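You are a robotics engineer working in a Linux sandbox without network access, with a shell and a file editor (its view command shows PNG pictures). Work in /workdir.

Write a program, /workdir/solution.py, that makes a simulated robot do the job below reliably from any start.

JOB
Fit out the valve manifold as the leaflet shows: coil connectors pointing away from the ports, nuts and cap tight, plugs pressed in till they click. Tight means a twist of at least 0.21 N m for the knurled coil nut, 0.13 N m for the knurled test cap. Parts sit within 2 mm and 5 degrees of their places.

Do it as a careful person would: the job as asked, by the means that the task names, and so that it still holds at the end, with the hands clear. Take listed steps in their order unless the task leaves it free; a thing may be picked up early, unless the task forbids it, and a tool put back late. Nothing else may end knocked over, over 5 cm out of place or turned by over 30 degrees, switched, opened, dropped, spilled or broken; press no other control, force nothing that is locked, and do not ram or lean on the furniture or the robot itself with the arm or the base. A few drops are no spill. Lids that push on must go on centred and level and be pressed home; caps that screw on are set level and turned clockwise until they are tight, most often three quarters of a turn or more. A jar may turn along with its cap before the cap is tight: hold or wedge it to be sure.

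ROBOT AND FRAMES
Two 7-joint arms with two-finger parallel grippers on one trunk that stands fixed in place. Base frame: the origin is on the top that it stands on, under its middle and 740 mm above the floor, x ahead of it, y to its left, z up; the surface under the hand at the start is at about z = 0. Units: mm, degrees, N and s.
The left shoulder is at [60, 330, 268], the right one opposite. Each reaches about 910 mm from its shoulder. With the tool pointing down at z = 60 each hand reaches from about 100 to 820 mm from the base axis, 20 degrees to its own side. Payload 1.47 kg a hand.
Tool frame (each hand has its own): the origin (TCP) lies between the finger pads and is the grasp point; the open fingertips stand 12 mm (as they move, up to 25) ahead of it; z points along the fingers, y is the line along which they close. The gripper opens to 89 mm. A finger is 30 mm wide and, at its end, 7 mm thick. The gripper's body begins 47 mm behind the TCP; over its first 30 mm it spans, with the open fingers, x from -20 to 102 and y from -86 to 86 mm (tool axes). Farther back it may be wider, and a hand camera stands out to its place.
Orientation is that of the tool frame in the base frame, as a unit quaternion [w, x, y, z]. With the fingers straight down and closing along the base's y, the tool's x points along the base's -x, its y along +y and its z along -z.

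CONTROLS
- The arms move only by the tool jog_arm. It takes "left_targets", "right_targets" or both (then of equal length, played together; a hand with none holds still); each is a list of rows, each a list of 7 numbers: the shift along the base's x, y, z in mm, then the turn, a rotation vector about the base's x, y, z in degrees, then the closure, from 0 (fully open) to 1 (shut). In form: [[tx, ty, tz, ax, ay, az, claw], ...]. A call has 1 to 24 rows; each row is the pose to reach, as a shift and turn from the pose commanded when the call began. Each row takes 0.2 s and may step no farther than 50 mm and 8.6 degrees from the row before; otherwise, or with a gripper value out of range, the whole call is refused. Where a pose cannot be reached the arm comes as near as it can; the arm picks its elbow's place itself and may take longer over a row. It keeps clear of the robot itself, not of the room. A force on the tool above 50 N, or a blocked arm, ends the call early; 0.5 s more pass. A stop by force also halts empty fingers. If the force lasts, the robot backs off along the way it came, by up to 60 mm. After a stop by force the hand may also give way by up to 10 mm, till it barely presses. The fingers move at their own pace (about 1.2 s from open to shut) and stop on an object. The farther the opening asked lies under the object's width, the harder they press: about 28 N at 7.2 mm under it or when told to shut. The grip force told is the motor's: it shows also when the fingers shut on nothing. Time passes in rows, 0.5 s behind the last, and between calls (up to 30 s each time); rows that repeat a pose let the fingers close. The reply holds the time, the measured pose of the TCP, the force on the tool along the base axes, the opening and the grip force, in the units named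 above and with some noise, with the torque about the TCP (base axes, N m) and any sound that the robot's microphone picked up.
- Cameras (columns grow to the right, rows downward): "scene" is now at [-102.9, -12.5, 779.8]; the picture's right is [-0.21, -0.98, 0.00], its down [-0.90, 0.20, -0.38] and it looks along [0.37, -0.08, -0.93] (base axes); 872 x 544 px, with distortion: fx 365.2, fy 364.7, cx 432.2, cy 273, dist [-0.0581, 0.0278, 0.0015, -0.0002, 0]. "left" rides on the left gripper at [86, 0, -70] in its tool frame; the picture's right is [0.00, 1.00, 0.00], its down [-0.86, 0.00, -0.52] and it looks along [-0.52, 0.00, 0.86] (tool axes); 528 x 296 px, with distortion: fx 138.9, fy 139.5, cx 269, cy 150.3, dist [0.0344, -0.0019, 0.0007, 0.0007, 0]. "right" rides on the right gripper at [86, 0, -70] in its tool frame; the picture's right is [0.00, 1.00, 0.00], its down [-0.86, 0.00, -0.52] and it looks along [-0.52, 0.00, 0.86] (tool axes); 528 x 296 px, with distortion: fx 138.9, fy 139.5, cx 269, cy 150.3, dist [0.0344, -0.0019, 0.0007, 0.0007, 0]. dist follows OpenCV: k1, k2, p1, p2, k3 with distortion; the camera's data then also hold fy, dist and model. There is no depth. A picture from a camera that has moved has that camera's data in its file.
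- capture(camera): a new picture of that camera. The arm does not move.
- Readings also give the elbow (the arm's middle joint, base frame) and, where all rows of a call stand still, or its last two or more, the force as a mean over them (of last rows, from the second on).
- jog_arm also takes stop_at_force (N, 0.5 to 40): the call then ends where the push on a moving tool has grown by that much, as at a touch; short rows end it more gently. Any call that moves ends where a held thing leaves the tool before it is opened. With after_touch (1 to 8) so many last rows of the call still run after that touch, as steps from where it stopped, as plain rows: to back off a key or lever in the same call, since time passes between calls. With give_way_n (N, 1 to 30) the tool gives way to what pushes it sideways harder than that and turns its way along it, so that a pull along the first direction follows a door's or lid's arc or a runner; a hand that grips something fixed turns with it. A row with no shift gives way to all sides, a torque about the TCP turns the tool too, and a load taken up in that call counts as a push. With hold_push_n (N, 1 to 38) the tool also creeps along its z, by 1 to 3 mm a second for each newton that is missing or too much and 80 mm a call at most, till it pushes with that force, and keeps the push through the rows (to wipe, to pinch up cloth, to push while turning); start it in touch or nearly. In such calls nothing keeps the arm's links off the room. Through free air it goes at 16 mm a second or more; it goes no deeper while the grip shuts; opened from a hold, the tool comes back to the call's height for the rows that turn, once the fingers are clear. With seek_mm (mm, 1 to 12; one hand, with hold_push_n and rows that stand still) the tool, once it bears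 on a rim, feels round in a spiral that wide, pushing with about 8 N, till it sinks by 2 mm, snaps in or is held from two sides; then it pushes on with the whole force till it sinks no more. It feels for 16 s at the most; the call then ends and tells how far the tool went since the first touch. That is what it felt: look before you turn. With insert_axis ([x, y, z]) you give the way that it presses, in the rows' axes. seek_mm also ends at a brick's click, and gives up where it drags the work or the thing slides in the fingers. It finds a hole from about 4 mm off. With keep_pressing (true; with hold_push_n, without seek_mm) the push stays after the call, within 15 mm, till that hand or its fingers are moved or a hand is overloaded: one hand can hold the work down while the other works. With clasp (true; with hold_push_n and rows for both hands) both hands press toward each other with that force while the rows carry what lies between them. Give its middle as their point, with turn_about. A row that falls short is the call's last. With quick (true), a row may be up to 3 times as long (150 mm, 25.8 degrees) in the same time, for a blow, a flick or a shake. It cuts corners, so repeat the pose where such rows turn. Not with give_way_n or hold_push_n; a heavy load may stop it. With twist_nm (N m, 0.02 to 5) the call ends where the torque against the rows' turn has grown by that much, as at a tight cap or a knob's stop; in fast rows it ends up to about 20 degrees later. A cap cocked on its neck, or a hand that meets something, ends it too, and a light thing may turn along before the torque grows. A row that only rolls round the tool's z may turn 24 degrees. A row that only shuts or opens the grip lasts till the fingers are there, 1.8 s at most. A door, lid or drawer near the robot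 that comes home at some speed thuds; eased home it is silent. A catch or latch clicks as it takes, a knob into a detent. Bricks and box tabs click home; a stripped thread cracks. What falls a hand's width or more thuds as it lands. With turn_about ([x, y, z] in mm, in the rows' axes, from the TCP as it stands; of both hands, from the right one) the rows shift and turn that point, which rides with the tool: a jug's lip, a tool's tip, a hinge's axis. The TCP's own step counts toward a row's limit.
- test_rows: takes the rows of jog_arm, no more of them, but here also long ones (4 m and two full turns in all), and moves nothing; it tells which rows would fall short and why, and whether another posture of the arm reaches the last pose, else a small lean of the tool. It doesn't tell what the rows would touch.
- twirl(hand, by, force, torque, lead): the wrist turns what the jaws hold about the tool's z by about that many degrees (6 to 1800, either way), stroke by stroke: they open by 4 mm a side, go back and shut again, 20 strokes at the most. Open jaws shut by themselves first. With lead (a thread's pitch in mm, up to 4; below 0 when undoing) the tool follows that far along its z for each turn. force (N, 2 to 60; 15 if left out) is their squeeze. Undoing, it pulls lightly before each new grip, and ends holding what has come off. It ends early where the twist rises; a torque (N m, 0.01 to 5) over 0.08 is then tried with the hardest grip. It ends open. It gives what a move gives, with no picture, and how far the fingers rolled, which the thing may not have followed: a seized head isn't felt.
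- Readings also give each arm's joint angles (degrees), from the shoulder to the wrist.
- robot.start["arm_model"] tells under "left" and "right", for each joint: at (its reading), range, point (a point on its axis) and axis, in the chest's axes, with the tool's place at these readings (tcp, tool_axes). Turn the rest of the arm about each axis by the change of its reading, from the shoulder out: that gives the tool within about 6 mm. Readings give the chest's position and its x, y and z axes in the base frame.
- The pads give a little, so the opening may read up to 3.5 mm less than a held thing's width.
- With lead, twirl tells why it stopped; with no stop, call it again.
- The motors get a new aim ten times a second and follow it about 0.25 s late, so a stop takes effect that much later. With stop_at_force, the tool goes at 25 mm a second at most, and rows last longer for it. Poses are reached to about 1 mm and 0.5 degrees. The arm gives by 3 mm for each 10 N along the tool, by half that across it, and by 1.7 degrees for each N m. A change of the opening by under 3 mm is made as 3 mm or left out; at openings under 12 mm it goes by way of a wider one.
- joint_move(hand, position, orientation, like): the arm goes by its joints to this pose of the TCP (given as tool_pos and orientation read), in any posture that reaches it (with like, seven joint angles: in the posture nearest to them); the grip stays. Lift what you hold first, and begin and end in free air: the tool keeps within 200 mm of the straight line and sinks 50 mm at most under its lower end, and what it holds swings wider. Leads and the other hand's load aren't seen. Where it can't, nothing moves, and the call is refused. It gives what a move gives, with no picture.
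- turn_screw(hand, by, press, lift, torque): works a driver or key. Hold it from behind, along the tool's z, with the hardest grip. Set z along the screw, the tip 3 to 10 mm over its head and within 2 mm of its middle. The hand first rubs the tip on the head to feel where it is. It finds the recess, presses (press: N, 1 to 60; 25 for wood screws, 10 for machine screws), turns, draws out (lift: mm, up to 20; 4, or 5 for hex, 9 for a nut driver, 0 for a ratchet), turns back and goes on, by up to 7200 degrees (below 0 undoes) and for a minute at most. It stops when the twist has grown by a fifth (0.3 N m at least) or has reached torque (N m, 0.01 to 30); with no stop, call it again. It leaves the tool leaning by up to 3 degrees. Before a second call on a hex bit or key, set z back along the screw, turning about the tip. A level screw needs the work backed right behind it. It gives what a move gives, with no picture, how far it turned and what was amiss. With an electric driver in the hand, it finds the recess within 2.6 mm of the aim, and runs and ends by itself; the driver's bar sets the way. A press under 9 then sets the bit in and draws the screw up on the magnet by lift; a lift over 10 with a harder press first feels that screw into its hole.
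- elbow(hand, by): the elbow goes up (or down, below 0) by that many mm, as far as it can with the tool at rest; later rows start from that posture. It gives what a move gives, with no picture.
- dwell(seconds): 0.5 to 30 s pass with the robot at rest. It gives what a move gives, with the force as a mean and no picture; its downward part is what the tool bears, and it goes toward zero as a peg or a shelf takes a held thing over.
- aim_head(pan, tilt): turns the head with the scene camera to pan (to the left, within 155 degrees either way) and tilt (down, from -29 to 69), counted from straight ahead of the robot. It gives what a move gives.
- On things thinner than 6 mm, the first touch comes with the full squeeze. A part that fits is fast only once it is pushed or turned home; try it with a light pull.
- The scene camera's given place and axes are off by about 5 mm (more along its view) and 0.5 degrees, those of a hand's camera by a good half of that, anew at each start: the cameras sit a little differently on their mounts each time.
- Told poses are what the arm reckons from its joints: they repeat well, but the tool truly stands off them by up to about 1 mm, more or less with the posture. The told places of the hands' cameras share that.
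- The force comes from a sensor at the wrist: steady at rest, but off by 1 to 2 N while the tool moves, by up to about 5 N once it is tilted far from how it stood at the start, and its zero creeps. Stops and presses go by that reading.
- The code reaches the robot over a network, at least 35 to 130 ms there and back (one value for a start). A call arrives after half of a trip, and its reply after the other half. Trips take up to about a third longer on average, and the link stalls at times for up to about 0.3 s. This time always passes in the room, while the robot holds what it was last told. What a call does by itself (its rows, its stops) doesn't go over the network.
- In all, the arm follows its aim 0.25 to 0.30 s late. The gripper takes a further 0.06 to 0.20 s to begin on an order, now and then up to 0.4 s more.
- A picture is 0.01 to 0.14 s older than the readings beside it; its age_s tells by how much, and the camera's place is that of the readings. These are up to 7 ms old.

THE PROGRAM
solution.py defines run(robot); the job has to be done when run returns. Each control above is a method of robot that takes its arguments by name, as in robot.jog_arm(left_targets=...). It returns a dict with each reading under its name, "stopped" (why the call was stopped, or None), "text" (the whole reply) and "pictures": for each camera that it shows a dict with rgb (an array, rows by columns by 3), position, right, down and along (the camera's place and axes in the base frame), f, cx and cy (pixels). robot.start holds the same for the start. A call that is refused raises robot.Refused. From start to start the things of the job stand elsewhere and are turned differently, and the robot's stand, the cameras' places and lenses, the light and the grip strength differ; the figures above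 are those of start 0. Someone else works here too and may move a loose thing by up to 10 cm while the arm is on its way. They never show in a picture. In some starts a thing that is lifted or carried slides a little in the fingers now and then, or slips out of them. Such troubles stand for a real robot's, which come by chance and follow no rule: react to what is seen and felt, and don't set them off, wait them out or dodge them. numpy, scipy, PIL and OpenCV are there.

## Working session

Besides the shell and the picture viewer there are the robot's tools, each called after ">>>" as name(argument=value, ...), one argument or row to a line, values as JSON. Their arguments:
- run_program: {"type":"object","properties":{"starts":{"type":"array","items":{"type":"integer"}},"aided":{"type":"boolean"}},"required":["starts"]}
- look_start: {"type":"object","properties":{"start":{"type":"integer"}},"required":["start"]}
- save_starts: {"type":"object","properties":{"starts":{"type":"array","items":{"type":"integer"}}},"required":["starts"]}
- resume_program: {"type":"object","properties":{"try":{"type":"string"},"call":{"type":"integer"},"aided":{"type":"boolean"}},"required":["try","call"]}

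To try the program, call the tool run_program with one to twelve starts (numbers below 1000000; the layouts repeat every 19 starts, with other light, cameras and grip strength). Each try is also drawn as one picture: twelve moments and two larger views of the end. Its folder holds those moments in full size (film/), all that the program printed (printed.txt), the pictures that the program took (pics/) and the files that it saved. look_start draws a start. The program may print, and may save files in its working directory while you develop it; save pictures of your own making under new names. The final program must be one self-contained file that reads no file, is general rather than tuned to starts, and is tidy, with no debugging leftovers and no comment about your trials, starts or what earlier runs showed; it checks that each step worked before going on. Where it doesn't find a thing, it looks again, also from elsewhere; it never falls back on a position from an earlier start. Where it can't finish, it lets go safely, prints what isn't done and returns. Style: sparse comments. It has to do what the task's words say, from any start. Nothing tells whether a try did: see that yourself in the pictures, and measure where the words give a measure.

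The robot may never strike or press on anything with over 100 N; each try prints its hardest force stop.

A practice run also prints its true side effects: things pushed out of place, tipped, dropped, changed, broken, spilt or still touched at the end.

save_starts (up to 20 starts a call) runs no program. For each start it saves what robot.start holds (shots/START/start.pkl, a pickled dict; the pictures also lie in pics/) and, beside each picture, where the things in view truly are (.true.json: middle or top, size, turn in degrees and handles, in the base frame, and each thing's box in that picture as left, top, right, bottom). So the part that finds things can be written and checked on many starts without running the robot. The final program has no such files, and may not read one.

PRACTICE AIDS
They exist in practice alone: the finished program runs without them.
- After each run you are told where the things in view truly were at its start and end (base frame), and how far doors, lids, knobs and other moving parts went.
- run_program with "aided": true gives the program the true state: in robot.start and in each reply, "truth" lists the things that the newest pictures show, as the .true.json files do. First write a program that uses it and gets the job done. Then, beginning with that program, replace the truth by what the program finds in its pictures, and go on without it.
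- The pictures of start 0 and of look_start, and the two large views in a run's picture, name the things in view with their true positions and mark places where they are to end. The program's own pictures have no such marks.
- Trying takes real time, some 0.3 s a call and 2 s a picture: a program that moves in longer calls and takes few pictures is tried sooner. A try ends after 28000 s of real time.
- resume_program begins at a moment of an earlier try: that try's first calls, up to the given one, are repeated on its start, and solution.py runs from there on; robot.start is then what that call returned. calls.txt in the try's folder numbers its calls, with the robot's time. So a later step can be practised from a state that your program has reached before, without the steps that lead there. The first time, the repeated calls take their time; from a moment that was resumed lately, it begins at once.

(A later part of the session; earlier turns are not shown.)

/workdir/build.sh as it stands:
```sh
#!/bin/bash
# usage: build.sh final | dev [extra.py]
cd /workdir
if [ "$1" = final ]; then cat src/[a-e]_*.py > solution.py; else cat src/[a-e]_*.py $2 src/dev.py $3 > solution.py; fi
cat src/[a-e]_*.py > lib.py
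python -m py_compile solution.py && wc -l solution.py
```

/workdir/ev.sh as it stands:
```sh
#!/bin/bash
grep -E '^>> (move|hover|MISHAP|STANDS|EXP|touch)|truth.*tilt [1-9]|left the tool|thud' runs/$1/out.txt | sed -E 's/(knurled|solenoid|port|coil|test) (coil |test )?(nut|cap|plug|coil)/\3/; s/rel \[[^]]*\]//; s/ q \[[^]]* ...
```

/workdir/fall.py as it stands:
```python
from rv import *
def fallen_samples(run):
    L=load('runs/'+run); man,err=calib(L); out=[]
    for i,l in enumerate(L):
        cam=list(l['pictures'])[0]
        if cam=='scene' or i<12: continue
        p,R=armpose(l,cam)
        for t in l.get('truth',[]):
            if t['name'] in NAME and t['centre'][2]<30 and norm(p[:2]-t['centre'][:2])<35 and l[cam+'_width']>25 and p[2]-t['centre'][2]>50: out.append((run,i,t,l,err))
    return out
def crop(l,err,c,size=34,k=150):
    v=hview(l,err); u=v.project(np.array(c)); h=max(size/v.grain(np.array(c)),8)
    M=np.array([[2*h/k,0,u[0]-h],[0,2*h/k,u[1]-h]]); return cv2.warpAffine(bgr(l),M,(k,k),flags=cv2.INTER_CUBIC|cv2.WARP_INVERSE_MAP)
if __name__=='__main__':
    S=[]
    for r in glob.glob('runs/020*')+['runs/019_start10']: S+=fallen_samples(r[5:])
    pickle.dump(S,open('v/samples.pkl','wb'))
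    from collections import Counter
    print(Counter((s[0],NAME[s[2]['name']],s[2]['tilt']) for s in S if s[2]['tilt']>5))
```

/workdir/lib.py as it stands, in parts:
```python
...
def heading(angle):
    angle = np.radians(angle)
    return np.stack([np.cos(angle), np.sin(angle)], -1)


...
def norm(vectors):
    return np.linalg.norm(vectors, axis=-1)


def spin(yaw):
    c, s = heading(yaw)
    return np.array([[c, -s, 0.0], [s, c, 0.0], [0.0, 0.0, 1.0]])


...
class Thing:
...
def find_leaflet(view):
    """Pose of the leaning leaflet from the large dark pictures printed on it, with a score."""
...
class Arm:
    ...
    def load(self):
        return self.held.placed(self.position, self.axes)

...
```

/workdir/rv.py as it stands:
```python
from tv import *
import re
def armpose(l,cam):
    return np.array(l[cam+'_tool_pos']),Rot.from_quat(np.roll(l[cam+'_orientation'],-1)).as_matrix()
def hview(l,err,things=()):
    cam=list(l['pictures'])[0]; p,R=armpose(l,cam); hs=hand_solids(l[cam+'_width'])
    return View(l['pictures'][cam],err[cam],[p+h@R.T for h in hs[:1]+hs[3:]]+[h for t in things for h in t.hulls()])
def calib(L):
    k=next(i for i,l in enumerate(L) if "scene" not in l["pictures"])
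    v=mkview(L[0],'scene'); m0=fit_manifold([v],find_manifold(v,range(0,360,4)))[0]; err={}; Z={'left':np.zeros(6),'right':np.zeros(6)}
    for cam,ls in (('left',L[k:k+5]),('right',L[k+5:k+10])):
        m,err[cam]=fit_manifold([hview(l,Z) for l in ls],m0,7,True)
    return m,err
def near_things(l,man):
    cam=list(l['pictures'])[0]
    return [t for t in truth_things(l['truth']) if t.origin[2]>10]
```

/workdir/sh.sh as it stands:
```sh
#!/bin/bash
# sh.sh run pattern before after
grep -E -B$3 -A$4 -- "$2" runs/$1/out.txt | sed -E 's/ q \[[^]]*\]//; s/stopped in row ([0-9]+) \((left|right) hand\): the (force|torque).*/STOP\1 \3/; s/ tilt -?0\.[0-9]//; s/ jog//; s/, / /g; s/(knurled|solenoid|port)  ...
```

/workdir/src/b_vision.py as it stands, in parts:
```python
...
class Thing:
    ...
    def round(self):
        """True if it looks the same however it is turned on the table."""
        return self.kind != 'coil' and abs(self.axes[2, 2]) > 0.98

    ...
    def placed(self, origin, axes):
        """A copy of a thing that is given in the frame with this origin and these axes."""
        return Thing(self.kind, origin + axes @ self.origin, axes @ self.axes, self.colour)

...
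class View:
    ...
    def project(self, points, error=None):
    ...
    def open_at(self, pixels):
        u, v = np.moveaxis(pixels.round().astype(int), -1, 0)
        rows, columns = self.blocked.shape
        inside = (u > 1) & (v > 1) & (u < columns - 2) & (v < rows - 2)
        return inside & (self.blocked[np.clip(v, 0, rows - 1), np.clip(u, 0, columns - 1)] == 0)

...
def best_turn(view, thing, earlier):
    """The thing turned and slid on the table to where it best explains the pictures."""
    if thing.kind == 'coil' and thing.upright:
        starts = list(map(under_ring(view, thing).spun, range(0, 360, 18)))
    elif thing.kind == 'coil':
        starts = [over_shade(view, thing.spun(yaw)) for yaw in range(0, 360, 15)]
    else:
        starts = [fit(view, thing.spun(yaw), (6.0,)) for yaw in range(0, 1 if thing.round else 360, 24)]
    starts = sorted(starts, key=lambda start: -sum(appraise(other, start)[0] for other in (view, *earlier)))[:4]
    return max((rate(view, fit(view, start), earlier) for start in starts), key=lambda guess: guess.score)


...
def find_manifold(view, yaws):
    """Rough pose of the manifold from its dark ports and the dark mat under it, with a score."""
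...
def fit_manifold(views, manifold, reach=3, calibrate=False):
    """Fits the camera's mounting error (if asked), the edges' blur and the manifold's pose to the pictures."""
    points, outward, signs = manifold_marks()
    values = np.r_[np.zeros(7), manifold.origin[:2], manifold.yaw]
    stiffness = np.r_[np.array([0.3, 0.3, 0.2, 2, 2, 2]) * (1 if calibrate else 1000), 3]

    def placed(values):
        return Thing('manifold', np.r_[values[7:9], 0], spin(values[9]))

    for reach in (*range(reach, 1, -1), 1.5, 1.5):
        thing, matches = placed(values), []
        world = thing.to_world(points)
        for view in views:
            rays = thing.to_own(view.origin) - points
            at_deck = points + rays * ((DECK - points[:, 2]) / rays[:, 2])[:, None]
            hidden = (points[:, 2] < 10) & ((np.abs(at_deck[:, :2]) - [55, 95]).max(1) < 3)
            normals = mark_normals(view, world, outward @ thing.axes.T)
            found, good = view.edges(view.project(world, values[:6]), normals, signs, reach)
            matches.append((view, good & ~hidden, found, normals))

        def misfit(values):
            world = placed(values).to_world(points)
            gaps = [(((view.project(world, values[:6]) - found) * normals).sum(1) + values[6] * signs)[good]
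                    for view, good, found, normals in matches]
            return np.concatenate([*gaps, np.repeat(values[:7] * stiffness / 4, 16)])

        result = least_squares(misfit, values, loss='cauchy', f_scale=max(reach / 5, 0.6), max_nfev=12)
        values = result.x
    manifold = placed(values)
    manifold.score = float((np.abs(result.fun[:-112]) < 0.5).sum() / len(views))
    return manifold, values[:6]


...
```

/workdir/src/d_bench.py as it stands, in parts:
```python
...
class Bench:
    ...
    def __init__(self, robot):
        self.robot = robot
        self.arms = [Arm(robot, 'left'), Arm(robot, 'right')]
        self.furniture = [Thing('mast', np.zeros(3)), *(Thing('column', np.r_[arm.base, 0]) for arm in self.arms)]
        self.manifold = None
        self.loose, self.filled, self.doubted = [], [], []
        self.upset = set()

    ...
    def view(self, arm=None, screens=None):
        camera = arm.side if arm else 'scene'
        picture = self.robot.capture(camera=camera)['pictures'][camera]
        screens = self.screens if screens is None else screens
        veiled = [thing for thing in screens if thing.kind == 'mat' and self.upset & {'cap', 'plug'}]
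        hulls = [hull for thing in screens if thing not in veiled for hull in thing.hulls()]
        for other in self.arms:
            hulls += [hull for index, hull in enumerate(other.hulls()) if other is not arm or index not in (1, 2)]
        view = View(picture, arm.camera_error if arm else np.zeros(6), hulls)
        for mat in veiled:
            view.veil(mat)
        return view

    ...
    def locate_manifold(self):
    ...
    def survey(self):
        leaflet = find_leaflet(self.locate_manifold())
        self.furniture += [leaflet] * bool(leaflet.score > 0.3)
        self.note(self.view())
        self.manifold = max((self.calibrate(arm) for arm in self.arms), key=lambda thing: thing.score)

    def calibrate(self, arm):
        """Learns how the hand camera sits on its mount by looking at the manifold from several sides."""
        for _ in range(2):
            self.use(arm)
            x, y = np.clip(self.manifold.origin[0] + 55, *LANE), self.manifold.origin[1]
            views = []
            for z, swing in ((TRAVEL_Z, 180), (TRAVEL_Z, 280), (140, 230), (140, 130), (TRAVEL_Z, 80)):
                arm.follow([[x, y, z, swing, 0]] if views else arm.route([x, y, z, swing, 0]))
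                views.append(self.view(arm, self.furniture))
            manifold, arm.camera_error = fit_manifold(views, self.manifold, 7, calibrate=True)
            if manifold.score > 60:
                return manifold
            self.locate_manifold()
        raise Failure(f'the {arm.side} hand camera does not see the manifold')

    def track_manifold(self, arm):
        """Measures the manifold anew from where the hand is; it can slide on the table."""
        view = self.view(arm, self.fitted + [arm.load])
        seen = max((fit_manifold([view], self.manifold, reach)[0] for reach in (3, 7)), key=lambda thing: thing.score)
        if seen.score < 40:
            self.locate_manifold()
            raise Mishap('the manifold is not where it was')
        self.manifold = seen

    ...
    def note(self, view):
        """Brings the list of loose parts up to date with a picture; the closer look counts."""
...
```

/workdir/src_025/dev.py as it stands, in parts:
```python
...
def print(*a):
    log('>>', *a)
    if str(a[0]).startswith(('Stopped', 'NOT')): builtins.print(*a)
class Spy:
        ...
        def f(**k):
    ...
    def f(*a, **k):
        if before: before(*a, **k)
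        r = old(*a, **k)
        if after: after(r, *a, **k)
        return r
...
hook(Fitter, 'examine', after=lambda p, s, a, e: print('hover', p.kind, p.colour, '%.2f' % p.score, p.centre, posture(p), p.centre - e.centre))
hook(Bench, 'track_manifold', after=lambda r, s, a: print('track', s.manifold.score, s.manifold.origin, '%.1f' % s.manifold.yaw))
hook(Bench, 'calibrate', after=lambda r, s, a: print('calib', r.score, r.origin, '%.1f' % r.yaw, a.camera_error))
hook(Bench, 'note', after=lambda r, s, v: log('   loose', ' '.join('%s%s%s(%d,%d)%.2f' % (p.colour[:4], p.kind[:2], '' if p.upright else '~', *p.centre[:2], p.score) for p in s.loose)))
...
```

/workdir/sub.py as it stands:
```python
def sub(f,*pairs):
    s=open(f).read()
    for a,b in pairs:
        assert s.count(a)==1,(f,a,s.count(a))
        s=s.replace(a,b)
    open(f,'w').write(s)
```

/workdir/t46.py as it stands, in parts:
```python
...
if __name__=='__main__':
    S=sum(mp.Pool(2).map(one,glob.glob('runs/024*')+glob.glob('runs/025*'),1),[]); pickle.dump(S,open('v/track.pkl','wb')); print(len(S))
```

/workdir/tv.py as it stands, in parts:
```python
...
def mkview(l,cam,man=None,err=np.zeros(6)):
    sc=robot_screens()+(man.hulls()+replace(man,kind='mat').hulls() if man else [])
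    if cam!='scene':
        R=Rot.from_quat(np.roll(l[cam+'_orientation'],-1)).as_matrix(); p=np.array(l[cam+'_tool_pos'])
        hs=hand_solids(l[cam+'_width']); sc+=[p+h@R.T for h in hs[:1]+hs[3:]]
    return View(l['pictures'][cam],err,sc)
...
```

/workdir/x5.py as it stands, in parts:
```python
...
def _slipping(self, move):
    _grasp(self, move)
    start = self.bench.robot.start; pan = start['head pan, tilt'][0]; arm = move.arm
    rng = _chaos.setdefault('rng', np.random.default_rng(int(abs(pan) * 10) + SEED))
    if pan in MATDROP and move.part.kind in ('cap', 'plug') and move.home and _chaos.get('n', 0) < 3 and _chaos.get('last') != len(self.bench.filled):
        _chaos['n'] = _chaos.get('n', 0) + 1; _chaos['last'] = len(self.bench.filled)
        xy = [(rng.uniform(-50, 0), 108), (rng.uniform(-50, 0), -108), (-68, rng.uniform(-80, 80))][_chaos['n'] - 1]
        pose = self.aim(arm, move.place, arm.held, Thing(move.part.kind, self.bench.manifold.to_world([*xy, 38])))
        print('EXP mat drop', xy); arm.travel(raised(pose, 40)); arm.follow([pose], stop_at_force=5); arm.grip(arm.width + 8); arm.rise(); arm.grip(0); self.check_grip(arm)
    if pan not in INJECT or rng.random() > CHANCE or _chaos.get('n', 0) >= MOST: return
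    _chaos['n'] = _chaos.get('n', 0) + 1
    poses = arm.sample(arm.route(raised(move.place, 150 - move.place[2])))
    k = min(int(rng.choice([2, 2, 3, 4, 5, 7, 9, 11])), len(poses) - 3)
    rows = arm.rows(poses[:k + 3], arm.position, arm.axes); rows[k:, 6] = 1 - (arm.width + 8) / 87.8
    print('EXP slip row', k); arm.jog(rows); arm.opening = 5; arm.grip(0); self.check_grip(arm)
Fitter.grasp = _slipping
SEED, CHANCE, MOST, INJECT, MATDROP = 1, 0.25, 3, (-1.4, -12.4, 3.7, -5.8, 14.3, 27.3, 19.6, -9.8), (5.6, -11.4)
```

```bash
cd /workdir && cat > e1.py <<'EOF'
from sub import sub
sub('src/b_vision.py',
("        thing, matches = placed(values), []\n","        thing, matches, visible = placed(values), [], 0\n"),
("            matches.append((view, good & ~hidden, found, normals))\n","            matches.append((view, good & ~hidden, found, normals))\n            visible += max((view.open_at(view.project(world)) & ~hidden).sum(), 60)\n"),
(".sum() / len(views))",".sum() / visible)"))
sub('src/d_bench.py',
("if manifold.score > 60:","if manifold.score > 0.4:"),
("if seen.score < 40:","if seen.score < 0.45:"))
sub('src/dev.py',("print('track', s.manifold.score,","print('track', '%.2f' % s.manifold.score,"),("print('calib', r.score,","print('calib', '%.2f' % r.score,"))
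EOF
python e1.py; ./build.sh dev x5.py; cat > t50.py <<'EOF'
from fall import *
import multiprocessing as mp
def one(r):
    L=load(r); k=next(i for i,l in enumerate(L) if "scene" not in l["pictures"]); v=mkview(L[0],'scene'); m0=fit_manifold([v],find_manifold(v,range(0,360,4)))[0]; Z={'left':np.zeros(6),'right':np.zeros(6)}; o=[]
    for ls in (L[k:k+5],L[k+5:k+10]):
        V=[hview(l,Z) for l in ls]; o+=[round(fit_manifold(V,m0,7,True)[0].score,2), round(fit_manifold(V,replace(m0,origin=m0.origin+[25,25,0]),7,True)[0].score,2)]
    return o
print(np.array(mp.Pool(2).map(one,glob.glob('runs/025*')+glob.glob('runs/024*'))).T.tolist())
EOF
python t50.py
```

```text
1572 solution.py
[[0.75, 0.77, 0.79, 0.82, 0.69, 0.74, 0.77, 0.81, 0.7, 0.76, 0.75, 0.71, 0.77, 0.75, 0.71, 0.79, 0.77, 0.74, 0.25, 0.84, 0.8, 0.72, 0.77, 0.8], [0.06, 0.06, 0.06, 0.08, 0.06, 0.07, 0.07, 0.09, 0.05, 0.07, 0.05, 0.07, 0.06, 0.06, 0.03, 0.06, 0.06, 0.11, 0.08, 0.08, 0.07, 0.06, 0.06, 0.07], [0.77, 0.72, 0.74, 0.78, 0.73, 0.75, 0.77, 0.74, 0.73, 0.72, 0.74, 0.77, 0.77, 0.77, 0.75, 0.7, 0.73, 0.7, 0.69, 0.76, 0.79, 0.65, 0.75, 0.71], [0.07, 0.06, 0.08, 0.09, 0.06, 0.08, 0.07, 0.07, 0.06, 0.05, 0.04, 0.07, 0.07, 0.07, 0.07, 0.07, 0.06, 0.07, 0.12, 0.1, 0.07, 0.04, 0.06, 0.05]]
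```

```bash
cd /workdir && cat > t51.py <<'EOF'
from fall import *
r=(glob.glob('runs/025*')+glob.glob('runs/024*'))[18]; print(r)
L=load(r); k=next(i for i,l in enumerate(L) if "scene" not in l["pictures"]); v=mkview(L[0],'scene'); m0=fit_manifold([v],find_manifold(v,range(0,360,4)))[0]; Z={'left':np.zeros(6),'right':np.zeros(6)}
print(m0.origin,m0.yaw,k,[list(l['pictures'])[0] for l in L[:14]])
V=[hview(l,Z) for l in L[k:k+5]]
for reach in (7,9,12):
    m,e=fit_manifold(V,m0,reach,True); print(m.score,m.origin,m.yaw,e)
EOF
python t51.py; grep -E "calib|^#([0-9]|1[0-9]|2[0-9]) " $(python -c "import glob;print((glob.glob('runs/025*')+glob.glob('runs/024*'))[18])")/out.txt | cut -c1-140 | head -40
```

```text
runs/024_start25
[214.03 314.36   0.  ] -0.12165073164723346 2 ['scene', 'scene', 'left', 'left', 'left', 'left', 'left', 'right', 'right', 'right', 'right', 'right', 'left', 'left']
0.24976613657623947 [215.9  311.33   0.  ] -0.5696768085242104 [-0.22  2.31  1.29  0.12 -0.27 -0.15]
0.7313288069835111 [215.7  300.08   0.  ] -0.5488794264049466 [-0.42  1.2   0.38  0.05 -0.24 -0.12]
0.7313288069835111 [215.7  300.08   0.  ] -0.551428400963174 [-0.42  1.21  0.38  0.05 -0.24 -0.12]
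#1 jog l t5 [319.6, 639.1, 250.2] yaw -129.9 tilt 0.0 F [-0.1, -0.3, 0.3] Mz 0.0 w 88.7 q [-62, -14, 11, 127, 3, 66, -2]    
#2 jog r t10 [361.4, -270.1, 262.4] yaw -100.2 tilt 0.3 F [0.0, 0.2, -0.1] Mz 0.0 w 88.7 q [16, -34, -4, 142, -2, 72, -66]    
#3 jog r t14 [320.0, -640.2, 249.6] yaw 129.9 tilt 0.1 F [0.0, 0.3, 0.0] Mz 0.01 w 88.7 q [-28, -14, -21, 127, -5, 66, 4]    
#4 head {'pan': 0, 'tilt': 64}
#5 capture scene pic 0
#6 capture scene pic 1
#7 jog l t24 [319.4, 315.0, 174.2] yaw 176.4 tilt -0.2 F [-0.5, -0.2, 0.3] Mz 0.01 w 88.7 q [-26, -45, 27, 160, 21, 64, -19]    
#8 capture left pic 2
#9 jog l t28 [320.6, 314.3, 175.6] yaw -83.4 tilt 0.2 F [-0.1, -0.3, 0.6] Mz 0.0 w 88.7 q [-47, -57, 45, 158, 38, 74, 66]    
#10 capture left pic 3
#11 jog l t31 [320.1, 314.3, 139.7] yaw -133.5 tilt -0.1 F [-0.3, -0.2, 0.4] Mz 0.0 w 88.7 q [-37, -47, 42, 162, 34, 61, 23]    
#12 capture left pic 4
#13 jog l t34 [320.0, 314.2, 140.3] yaw 126.4 tilt 0.2 F [-0.3, -0.1, 0.4] Mz 0.0 w 88.7 q [-17, -39, 22, 164, 17, 55, -64]    
#14 capture left pic 5
#15 jog l t37 [320.2, 314.4, 175.0] yaw 76.8 tilt -0.1 F [-0.8, -0.4, 0.0] Mz 0.0 w 88.7 q [-7, -42, 10, 161, 8, 60, -106]    
#16 capture left pic 6
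>> calib 143.0 [215.7 300.1   0. ] -0.5 [-0.4  1.2  0.4  0.1 -0.2 -0.1]
#17 jog l t41 [319.6, 484.0, 214.0] yaw 163.0 tilt 0.1 F [-0.3, 0.0, 0.4] Mz 0.0 w 88.7 q [-41, -34, 9, 149, 6, 64, -53]    
#18 jog l t44 [319.5, 639.7, 250.0] yaw -129.9 tilt 0.3 F [-0.1, -0.5, 0.4] Mz -0.01 w 88.7 q [-59, -14, 8, 128, 2, 66, -2]    
#19 jog r t48 [320.5, -163.6, 212.8] yaw -147.2 tilt -0.1 F [-0.2, 0.0, 0.1] Mz 0.01 w 88.7 q [16, -32, 15, 148, 9, 64, -8]    
#20 jog r t52 [320.8, 313.7, 175.9] yaw -112.2 tilt -0.1 F [0.0, 0.2, 0.2] Mz 0.01 w 88.7 q [57, 57, 28, 43, -23, 84, 8]    
#21 capture right pic 7
#22 jog r t56 [319.0, 315.0, 175.1] yaw -12.0 tilt -0.1 F [0.0, 0.2, 0.0] Mz 0.01 w 88.7 q [54, 59, 38, 42, -33, 86, -89]    
#23 capture right pic 8
#24 jog r t59 [320.1, 314.2, 140.0] yaw -61.6 tilt -0.1 F [0.0, 0.1, 0.0] Mz 0.01 w 88.7 q [54, 58, 31, 49, -27, 79, -40]    
#25 capture right pic 9
#26 jog r t63 [320.6, 314.2, 140.4] yaw -162.1 tilt 0.1 F [0.1, 0.0, 0.1] Mz 0.01 w 88.7 q [59, 55, 19, 51, -16, 76, 56]    
#27 capture right pic 10
#28 jog r t65 [320.0, 314.0, 174.4] yaw 148.0 tilt 0.2 F [0.0, 0.1, 0.0] Mz 0.01 w 88.7 q [64, 54, 10, 45, -9, 81, 103]    
#29 capture right pic 11
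>> calib 130.2 [215.2 299.2   0. ] -0.1 [ 0.9  2.  -1.  -0.3  0.1  0. ]
```

```bash
cd /workdir && cat > t52.py <<'EOF'
from fall import *
import multiprocessing as mp
def one(r):
    L=load(r); k=next(i for i,l in enumerate(L) if "scene" not in l["pictures"]); v=mkview(L[0],'scene'); m0=fit_manifold([v],find_manifold(v,range(0,360,4)))[0]; Z={'left':np.zeros(6),'right':np.zeros(6)}; o=[]
    true=np.array([215. if m0.origin[0]<240 else 265,round(m0.origin[1]/50)*50,0]); rng=np.random.default_rng(len(L))
    for ls in (L[k:k+5],L[k+5:k+10]):
        V=[hview(l,Z) for l in ls]; row=[norm(m0.origin-true),abs(m0.yaw)]
        for d in (10,17,25):
            m=Thing('manifold',true+np.r_[d*heading(rng.uniform(0,360)),0],spin(m0.yaw)); row+=[fit_manifold(V,m,reach,True)[0].score for reach in (7,14)]
        F=[find_manifold(w,m0.yaw+np.array([-3,0,3])) for w in V]; f=max(F,key=lambda f:f.score); row+=[min(f.score for f in F),f.score,norm(f.origin-true),max(norm(f.origin-true) for f in F),fit_manifold(V,f,7,True)[0].score]; o.append(row)
    return o
A=np.array(sum(mp.Pool(2).map(one,glob.glob('runs/025*')+glob.glob('runs/024*')),[])); np.set_printoptions(precision=2,suppress=True,linewidth=200)
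print(np.percentile(A,[0,10,50,90,100],axis=0)); print((A[:,2:8]>.6).mean(0))
EOF
time python t52.py
```

```text
[[  1.39   0.01   0.65   0.65   0.17   0.31   0.05   0.3    0.91   1.17   0.     2.5    0.65]
 [  2.53   0.05   0.7    0.7    0.2    0.7    0.07   0.31   0.99   1.3    0.     2.5    0.7 ]
 [  6.85   0.16   0.75   0.75   0.73   0.75   0.22   0.35   1.11   1.43   3.54   5.     0.75]
 [ 14.39   0.36   0.79   0.79   0.79   0.79   0.34   0.78   1.18   1.51   5.59   6.16   0.8 ]
 [ 16.89   0.56   0.84   0.84   0.82   0.84   0.36   0.81   1.27   1.54   5.59 105.03   0.84]]
[1.   1.   0.67 0.98 0.   0.42]
real	3m33.325s
user	7m0.378s
sys	0m1.716s
```

```bash
cd /workdir && cat > e1.py <<'EOF'
from sub import sub
sub('src/d_bench.py',
("        self.manifold = None\n","        self.manifold, self.head_error = None, np.zeros(6)\n"),
("arm.camera_error if arm else np.zeros(6), hulls","arm.camera_error if arm else self.head_error, hulls"),
('''        leaflet = find_leaflet(self.locate_manifold())
        self.furniture += [leaflet] * bool(leaflet.score > 0.3)
        self.note(self.view())
        self.manifold = max((self.calibrate(arm) for arm in self.arms), key=lambda thing: thing.score)
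''','''        """Finds everything with the head camera, then corrects that by what the hand cameras see."""
        view = self.locate_manifold()
        leaflet = find_leaflet(view)
        self.furniture += [leaflet] * bool(leaflet.score > 0.3)
        self.note(self.view())
        manifold = max((self.calibrate(arm) for arm in self.arms), key=lambda thing: thing.score)
        offset, self.manifold = manifold.origin - self.manifold.origin, manifold
        self.head_error = np.r_[offset @ view.axes, 0, 0, 0]
        for thing in [leaflet, *self.loose]:
            thing.origin = thing.origin + offset
'''),
('''            manifold, arm.camera_error = fit_manifold(views, self.manifold, 7, calibrate=True)
            if manifold.score > 0.4:
''','''            rough = max((find_manifold(view, [self.manifold.yaw]) for view in views), key=lambda thing: thing.score)
            manifold, arm.camera_error = fit_manifold(views, rough, 7, calibrate=True)
            if manifold.score > 0.5:
'''))
sub('x5.py',("pan = start['head pan, tilt'][0]; arm","pan = start['head pan, tilt'][0] + start['left_tool_pos'][0]; arm"),
("if pan in MATDROP and","if MATDROP and"),("if pan not in INJECT or","if not INJECT or"),
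("SEED, CHANCE, MOST, INJECT, MATDROP = 1, 0.25, 3, (-1.4, -12.4, 3.7, -5.8, 14.3, 27.3, 19.6, -9.8), (5.6, -11.4)","SEED, CHANCE, MOST, INJECT, MATDROP = 1, 0.25, 3, False, True"))
EOF
python e1.py; ./build.sh dev x5.py
```

```text
1579 solution.py
```

>>> run_program(
  starts=[24,28,38],
  aided=true,
)

```text
start 24: the program ran to its end; ended at 1262 s after 516 calls; force stops 1, the hardest at 50 N; side effects: none; picture: runs/026_start24/film.png
truly, at the start (base frame, mm): solenoid coil middle [371.0, 242.0, 22.0], turned -8.0 degrees; solenoid coil middle [124.0, 148.0, 22.0], turned 142.0 degrees; solenoid coil middle [393.0, 338.0, 22.0], turned -149.0 degrees; knurled coil nut middle [427.0, -14.0, 8.0], turned -68.0 degrees; knurled coil nut middle [261.0, -247.0, 8.0], turned 62.0 degrees; knurled coil nut middle [140.0, -67.0, 8.0], turned 130.0 degrees; knurled test cap middle [262.0, 212.0, 10.0], turned 135.0 degrees; port plug middle [231.0, -184.0, 12.0], turned 123.0 degrees; port plug middle [113.0, -15.0, 12.0], turned 118.0 degrees; port plug middle [384.0, -126.0, 12.0], turned 28.0 degrees; port plug middle [159.0, -263.0, 12.0], turned 128.0 degrees; leaflet middle [593.0, -30.0, 133.0], turned -92.0 degrees; valve manifold middle [265.0, 50.0, 50.0], turned -90.0 degrees; box of nitrile gloves middle [620.0, 580.0, 33.0], turned -84.0 degrees
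truly, at the end (base frame, mm): solenoid coil middle [301.0, 112.0, 65.0], turned -90.0 degrees; solenoid coil middle [301.0, 50.0, 65.0], turned -90.0 degrees; solenoid coil middle [301.0, -12.0, 65.0], turned -90.0 degrees; knurled coil nut middle [291.0, 50.0, 95.0], turned 69.0 degrees; knurled coil nut middle [291.0, 112.0, 95.0], turned -148.0 degrees; knurled coil nut middle [291.0, -12.0, 95.0], turned -161.0 degrees; knurled test cap middle [233.0, 50.0, 61.0], turned -106.0 degrees; port plug middle [233.0, 124.0, 38.0], turned -171.0 degrees; port plug middle [233.0, 89.0, 38.0], turned 50.0 degrees; port plug middle [233.0, 11.0, 38.0], turned 22.0 degrees; port plug middle [233.0, -24.0, 38.0], turned 157.0 degrees; box of nitrile gloves middle [620.0, 580.0, 33.0], turned -84.0 degrees; insulating tape middle [600.0, -500.0, 10.0], turned -90.0 degrees

start 28: the program ran to its end; ended at 1263 s after 524 calls; force stops 0; side effects: none; picture: runs/026_start28/film.png
truly, at the start (base frame, mm): solenoid coil middle [319.0, 322.0, 22.0], turned 24.0 degrees; solenoid coil middle [117.0, 70.0, 22.0], turned 96.0 degrees; solenoid coil middle [424.0, 304.0, 22.0], turned -49.0 degrees; knurled coil nut middle [274.0, -173.0, 8.0], turned 149.0 degrees; knurled coil nut middle [442.0, 60.0, 8.0], turned -136.0 degrees; knurled coil nut middle [89.0, -143.0, 8.0], turned -98.0 degrees; knurled test cap middle [164.0, 193.0, 10.0], turned -84.0 degrees; port plug middle [305.0, -228.0, 12.0], turned 154.0 degrees; port plug middle [108.0, -14.0, 12.0], turned -132.0 degrees; port plug middle [355.0, -311.0, 12.0], turned 27.0 degrees; port plug middle [141.0, -205.0, 12.0], turned 132.0 degrees; leaflet middle [599.0, 158.0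, 133.0], turned -89.0 degrees; box of nitrile gloves middle [620.0, 580.0, 33.0], turned -84.0 degrees; valve manifold middle [265.0, 50.0, 50.0], turned -90.0 degrees
truly, at the end (base frame, mm): solenoid coil middle [301.0, 112.0, 65.0], turned -90.0 degrees; solenoid coil middle [301.0, 50.0, 65.0], turned -90.0 degrees; solenoid coil middle [301.0, -12.0, 65.0], turned -90.0 degrees; knurled coil nut middle [291.0, 112.0, 95.0], turned -117.0 degrees; knurled coil nut middle [291.0, 50.0, 95.0], turned -10.0 degrees; knurled coil nut middle [291.0, -12.0, 95.0], turned -55.0 degrees; knurled test cap middle [233.0, 50.0, 61.0], turned -23.0 degrees; port plug middle [233.0, 124.0, 38.0], turned -150.0 degrees; port plug middle [233.0, 89.0, 38.0], turned 102.0 degrees; port plug middle [233.0, 11.0, 38.0], turned 86.0 degrees; port plug middle [233.0, -24.0, 38.0], turned -152.0 degrees; box of nitrile gloves middle [620.0, 580.0, 33.0], turned -84.0 degrees; insulating tape middle [600.0, -500.0, 10.0], turned -90.0 degrees

start 38: the program ran to its end; ended at 1331 s after 555 calls; force stops 0; side effects: none; picture: runs/026_start38/film.png
truly, at the start (base frame, mm): solenoid coil middle [294.0, 136.0, 22.0], turned 17.0 degrees; solenoid coil middle [99.0, 155.0, 22.0], turned 155.0 degrees; solenoid coil middle [291.0, 238.0, 22.0], turned -46.0 degrees; knurled coil nut middle [229.0, 130.0, 8.0], turned -145.0 degrees; knurled coil nut middle [319.0, -258.0, 8.0], turned -179.0 degrees; knurled coil nut middle [420.0, -47.0, 8.0], turned 40.0 degrees; knurled test cap middle [160.0, 66.0, 10.0], turned 12.0 degrees; port plug middle [189.0, -341.0, 12.0], turned 144.0 degrees; port plug middle [370.0, -229.0, 12.0], turned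 -57.0 degrees; port plug middle [168.0, -222.0, 12.0], turned 148.0 degrees; port plug middle [158.0, -118.0, 12.0], turned 162.0 degrees; leaflet middle [582.0, -68.0, 133.0], turned -87.0 degrees; valve manifold middle [265.0, -50.0, 50.0], turned -90.0 degrees
truly, at the end (base frame, mm): solenoid coil middle [301.0, 12.0, 65.0], turned -90.0 degrees; solenoid coil middle [301.0, -50.0, 65.0], turned -90.0 degrees; solenoid coil middle [301.0, -112.0, 65.0], turned -91.0 degrees; knurled coil nut middle [291.0, -112.0, 95.0], turned 119.0 degrees; knurled coil nut middle [292.0, 12.0, 95.0], turned -92.0 degrees; knurled coil nut middle [291.0, -50.0, 95.0], turned -136.0 degrees; knurled test cap middle [233.0, -50.0, 61.0], turned 36.0 degrees; port plug middle [234.0, 24.0, 38.0], turned -168.0 degrees; port plug middle [233.0, -11.0, 38.0], turned -135.0 degrees; port plug middle [233.0, -124.0, 38.0], turned -125.0 degrees; port plug middle [233.0, -89.0, 38.0], turned 151.0 degrees; insulating tape middle [600.0, -600.0, 10.0], turned -90.0 degrees; box of nitrile gloves middle [620.0, 480.0, 33.0], turned -84.0 degrees
```

```bash
cd /workdir && for s in 24 28 38; do echo == $s; ./ev.sh 026_start$s 110 | sed -n '/move cap/,$p' | grep -v '^touch' | grep -v "^hover" | uniq; done | head -90; ./sh.sh 026_start24 'passed its limit' 7 5 200;  grep "passed its limit" runs/026_start24/out.txt | cut -c180-500
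```

```text
== 24
move cap yellow right 0.61 [260.8 211.4 28 166 0 ] [231.7 49 79.3 166 0 ] 98 True 
EXP mat drop (-49.84658439669847, 108)
MISHAP the part slipped out of the fingers
move cap yellow left 0.88 [213.7 154 31 166 0 ] [231.7 49 79.3 292 0 ] 112 True 
 truth cap [230, 47, 130] yaw -115 tilt 1 [120, 140]
move plug red left 0.24 [231.1 -185.9 37.5 180 0 ] [233.2 122.4 63.5 180 0 ] 0 True 
EXP mat drop (-45.403401531536815, -108)
MISHAP the part slipped out of the fingers
move plug red left 1.19 [217.8 -58.4 40.5 138 0 ] [233.2 122.4 63.5 180 0 ] 0 True 
move plug blue right 1.92 [117 -16.3 40.1 96.6 -12 ] [230.8 89.4 66.1 263.6 -12 ] 0 True 
EXP mat drop (-68, 0.8730007786496685)
MISHAP the part slipped out of the fingers
move plug blue left 0.83 [188.9 51.5 30 61.5 0 ] [222.8 -158.5 30 180 0 ] 0 False 
move plug blue left 0.4 [219.8 -152.5 37.5 236 0 ] [233.8 87.8 63.5 236 0 ] 0 True 
move plug yellow right 1.78 [162.7 -260.3 41.1 180 -20 ] [345.5 -238.2 41.1 180 -20 ] 0 False 
#430 jog r t1084 [313, -259.9, 175.3] yaw -164.9 tilt -19.8 F [-0.3, 0.2, 0.2] Mz 0.04 w 0 thud stopped in row
MISHAP the part slipped out of the fingers
move plug yellow left 0.4 [385 -126.8 37.5 236 0 ] [234.1 9.5 63.5 236 0 ] 0 True 
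 truth plug [234, 10, 123] yaw 21 tilt 1 [111, 135]
 truth plug [339, -236, 11] yaw 112 tilt 109 [-4, 25]
move plug yellow right 4 [338.4 -236.7 27.7 182.6 0 ] [340 -150 27.7 152 0 ] 0 False up=[-0.9 0 -0.3] yaw -159
 truth plug [339, -236, 11] yaw 112 tilt 109 [-4, 25]
 truth plug [341, -152, 11] yaw 98 tilt 109 [-6, 27]
move plug yellow right 0.76 [324.7 -155 28.5 150.5 57 ] [235.2 -198.6 30.9 180 -38 ] 0 False up=[-0.9 0 -0.3] 
 truth plug [341, -152, 11] yaw 98 tilt 109 [-6, 27]
move plug yellow left 0.56 [223.4 -208 37.5 208 0 ] [233.6 -25.6 63.5 236 0 ] 0 True 
== 28
move cap yellow left 1.65 [167 191.6 30.5 180 -12 ] [221.1 -153.3 30.5 180 -12 ] 0 False 
move cap yellow left 0.56 [220.4 -148.6 28 236 0 ] [234.2 50.4 79.3 292 0 ] 112 True 
EXP mat drop (-30.591202930726997, 108)
MISHAP the part slipped out of the fingers
move cap yellow right 0.92 [236.4 165.6 30 199.7 0 ] [263 248.5 27 180 0 ] 0 False up=[-1 0 0.] yaw 66
move cap yellow left 0.6 [261.2 242.1 28 236 0 ] [234.2 50.4 79.3 292 0 ] 112 True 
move plug red left 0.24 [305.6 -227.6 37.5 180 0 ] [233.6 125 63.5 180 0 ] 0 True 
EXP mat drop (-22.649985831629905, -108)
MISHAP the part slipped out of the fingers
move plug red left 1 [245.1 -65.2 30 150.6 0 ] [263.5 -158.3 27 180 0 ] 0 False 
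move plug red left 0.24 [261.7 -150.8 37.5 180 0 ] [233.6 125 63.5 180 0 ] 0 True 
 truth plug [234, 124, 124] yaw -151 tilt 1 [113, 136]
move plug blue left 1.95 [114.7 -12.6 41.1 263.1 -20 ] [225.5 -151.5 41.1 235.5 -20 ] 0 False 
move plug blue left 0.4 [220.7 -148.2 37.5 236 0 ] [234.1 90.3 63.5 236 0 ] 0 True 
EXP mat drop (-68, 7.831734635626788)
MISHAP the part slipped out of the fingers
move plug blue right 0.67 [191 60.3 30 288.8 0 ] [266.7 -144 30 180 0 ] 0 False 
move plug blue right 0.41 [262.8 -147.7 37.5 124 0 ] [234.1 90.3 63.5 110 0 ] 0 True 
 truth plug [233, 91, 125] yaw 102 tilt 1 [113, 136]
move plug yellow right 0.4 [355.7 -311.2 37.5 124 0 ] [233.3 10.6 63.5 124 0 ] 0 True 
move plug yellow right 1.49 [143 -202 40.1 180 -12 ] [231.1 -21.5 66.1 249.5 -12 ] 0 True 
== 38
move cap yellow left 0.63 [160.9 66.8 28 222 0 ] [234.5 -49.8 79.3 292 0 ] 98 True 
EXP mat drop (-13.423807873506384, 108)
MISHAP the part slipped out of the fingers
move cap yellow right 1.54 [252.8 64.4 30 209.4 0 ] [263.5 158.3 27 180 0 ] 0 False 
move cap yellow right 0.54 [261.6 151 28 180 0 ] [234.5 -49.8 79.3 180 0 ] 112 True 
 truth cap [234, -50, 132] yaw 45 tilt 1 [122, 141]
move plug red right 1.53 [196.7 -341.5 41.1 180 -20 ] [385.7 -330 41.1 180 -20 ] 0 False 
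move plug red right 0.25 [378.9 -329.9 37.5 138 0 ] [234.7 24.4 63.5 138 0 ] 0 True 
EXP mat drop (-37.70490113189367, -108)
MISHAP the part slipped out of the fingers
move plug red right 0.63 [228 -166.6 30 221.4 0 ] [217.2 141.5 27 180 0 ] 0 False 
move plug red right 0.25 [220.5 150.4 37.5 138 0 ] [234.7 24.4 63.5 138 0 ] 0 True 
move plug blue right 0.4 [371.6 -229.2 37.5 124 0 ] [234.5 -10.4 63.5 124 0 ] 0 True 
EXP mat drop (-68, -29.42400953900055)
MISHAP the part slipped out of the fingers
move plug blue right 0.82 [190.3 -79.2 29.9 298.4 0 ] [222.8 158.5 29.9 180 0 ] 0 False up=[-0 0 -1.] yaw 0
move plug blue left 0.4 [222.3 152.4 37.5 236 0 ] [234.5 -10.4 63.5 236 0 ] 0 True 
 truth plug [233, -10, 125] yaw -135 tilt 1 [113, 137]
move plug yellow right 0.4 [159.3 -117.4 37.5 124 0 ] [234.7 -88.6 63.5 124 0 ] 0 True 
move plug yellow right 1.45 [171.7 -219.3 40.1 180 -12 ] [232.2 -121.3 66.1 263.3 -12 ] 0 True 
#100 capture left pic 26
   truth coil [301.0 112.0 65.0] rel [ 10.5   1.3 -84.3] yaw -90.0 tilt 0 [43.0 87.0]
   truth coil nut [290.0 109.0 129.0] rel [ -0.5  -1.7 -20.3] yaw -144.0 tilt 0 [121.0 137.0]
>> track 0.78 [266.2  49.    0. ] 0.6
#101 l t207 [292.1 111.5 139.8] yaw -83.8 F [0.3 0.3 0.1] Mz 0.0 w 27.6    
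#102 l t209 [291.8 111.4 124.7] yaw -83.3 F [0.2 0.2 0.0] Mz 0.0 w 27.6 {'stop_at_force': 6}  STOP2 force
>> touch [ 0.2 -0.2  9.3]
#103 l t212 [291.1 114.2 122.3] yaw -83.4 F [-0.98 0.97 7.25] Mz 0.03 w 27.6 {'hold_push_n': 9 'seek_mm': 4 'insert_axis': [0 0 -1]}  STOP3 force
#104 l t213 [291.1 114.3 122.2] yaw -83.2 F [-0.13 4.45 3.97] Mz 0.02 w 27.6    
#105 l t218 [291.5 110.1 121.9] yaw 106.7 F [2.1 -5.4 -2.3] Mz 0.03 w 27.6    
#106 l t220 [291.5 110.1 121.9] yaw 106.6 F [4.01 -7.53 -7.79] Mz 0.03 w 27.6    
#107 l t221 [291.5 110.1 121.9] yaw 106.6 F [2.58 -5.49 -2.54] Mz 0.02 w 27.6    
>> in [-0.1 -1.5  6.5] 
[0, 0, -1]}  stopped in row 3 (left hand): the force on the tool passed its limit at 50 N (the readings are from  
```

```bash
cd /workdir && grep -ohE " (thud|snap|pop|crack|click|[a-z]+, [a-z]+) " runs/02[4-6]*/out.txt | sort | uniq -c | sort -rn | head; grep -h "seek_mm" runs/02[4-6]*/out.txt | sed -E 's/.*\]\} //; s/\(left|right hand\)//; s/stopped in row . \(.*hand\)://' | cut -c1-70 | sort | uniq -c; sed -i 's/3, False, True$/3, True, False/; s/^SEED, CHANCE, MOST, INJECT, MATDROP = 1, 0.25/SEED, CHANCE, MOST, INJECT, MATDROP = 1, 0.3/' x5.py; tail -1 x5.py; ./build.sh dev x5.py; rm -rf src_025; cp -r src src_026
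```

```text
    111  again, or 
     99  snap 
     26  thud 
      2  plug, yellow 
      2  plug, blue 
      1  nut, yellow 
      3   
     39  stopped in row 3  hand): it sank and bears again, or is held from two
      1  stopped in row 3  hand): the force on the tool passed its limit at 50
     18  stopped in row 3 (: it sank and bears again, or is held from two side
     24 snap stopped in row 3  hand): it sank and bears again, or is held from
      1 snap stopped in row 3  hand): the force on the tool passed its limit a
     30 snap stopped in row 3 (: it sank and bears again, or is held from two 
SEED, CHANCE, MOST, INJECT, MATDROP = 1, 0.3, 3, True, False
1579 solution.py
```

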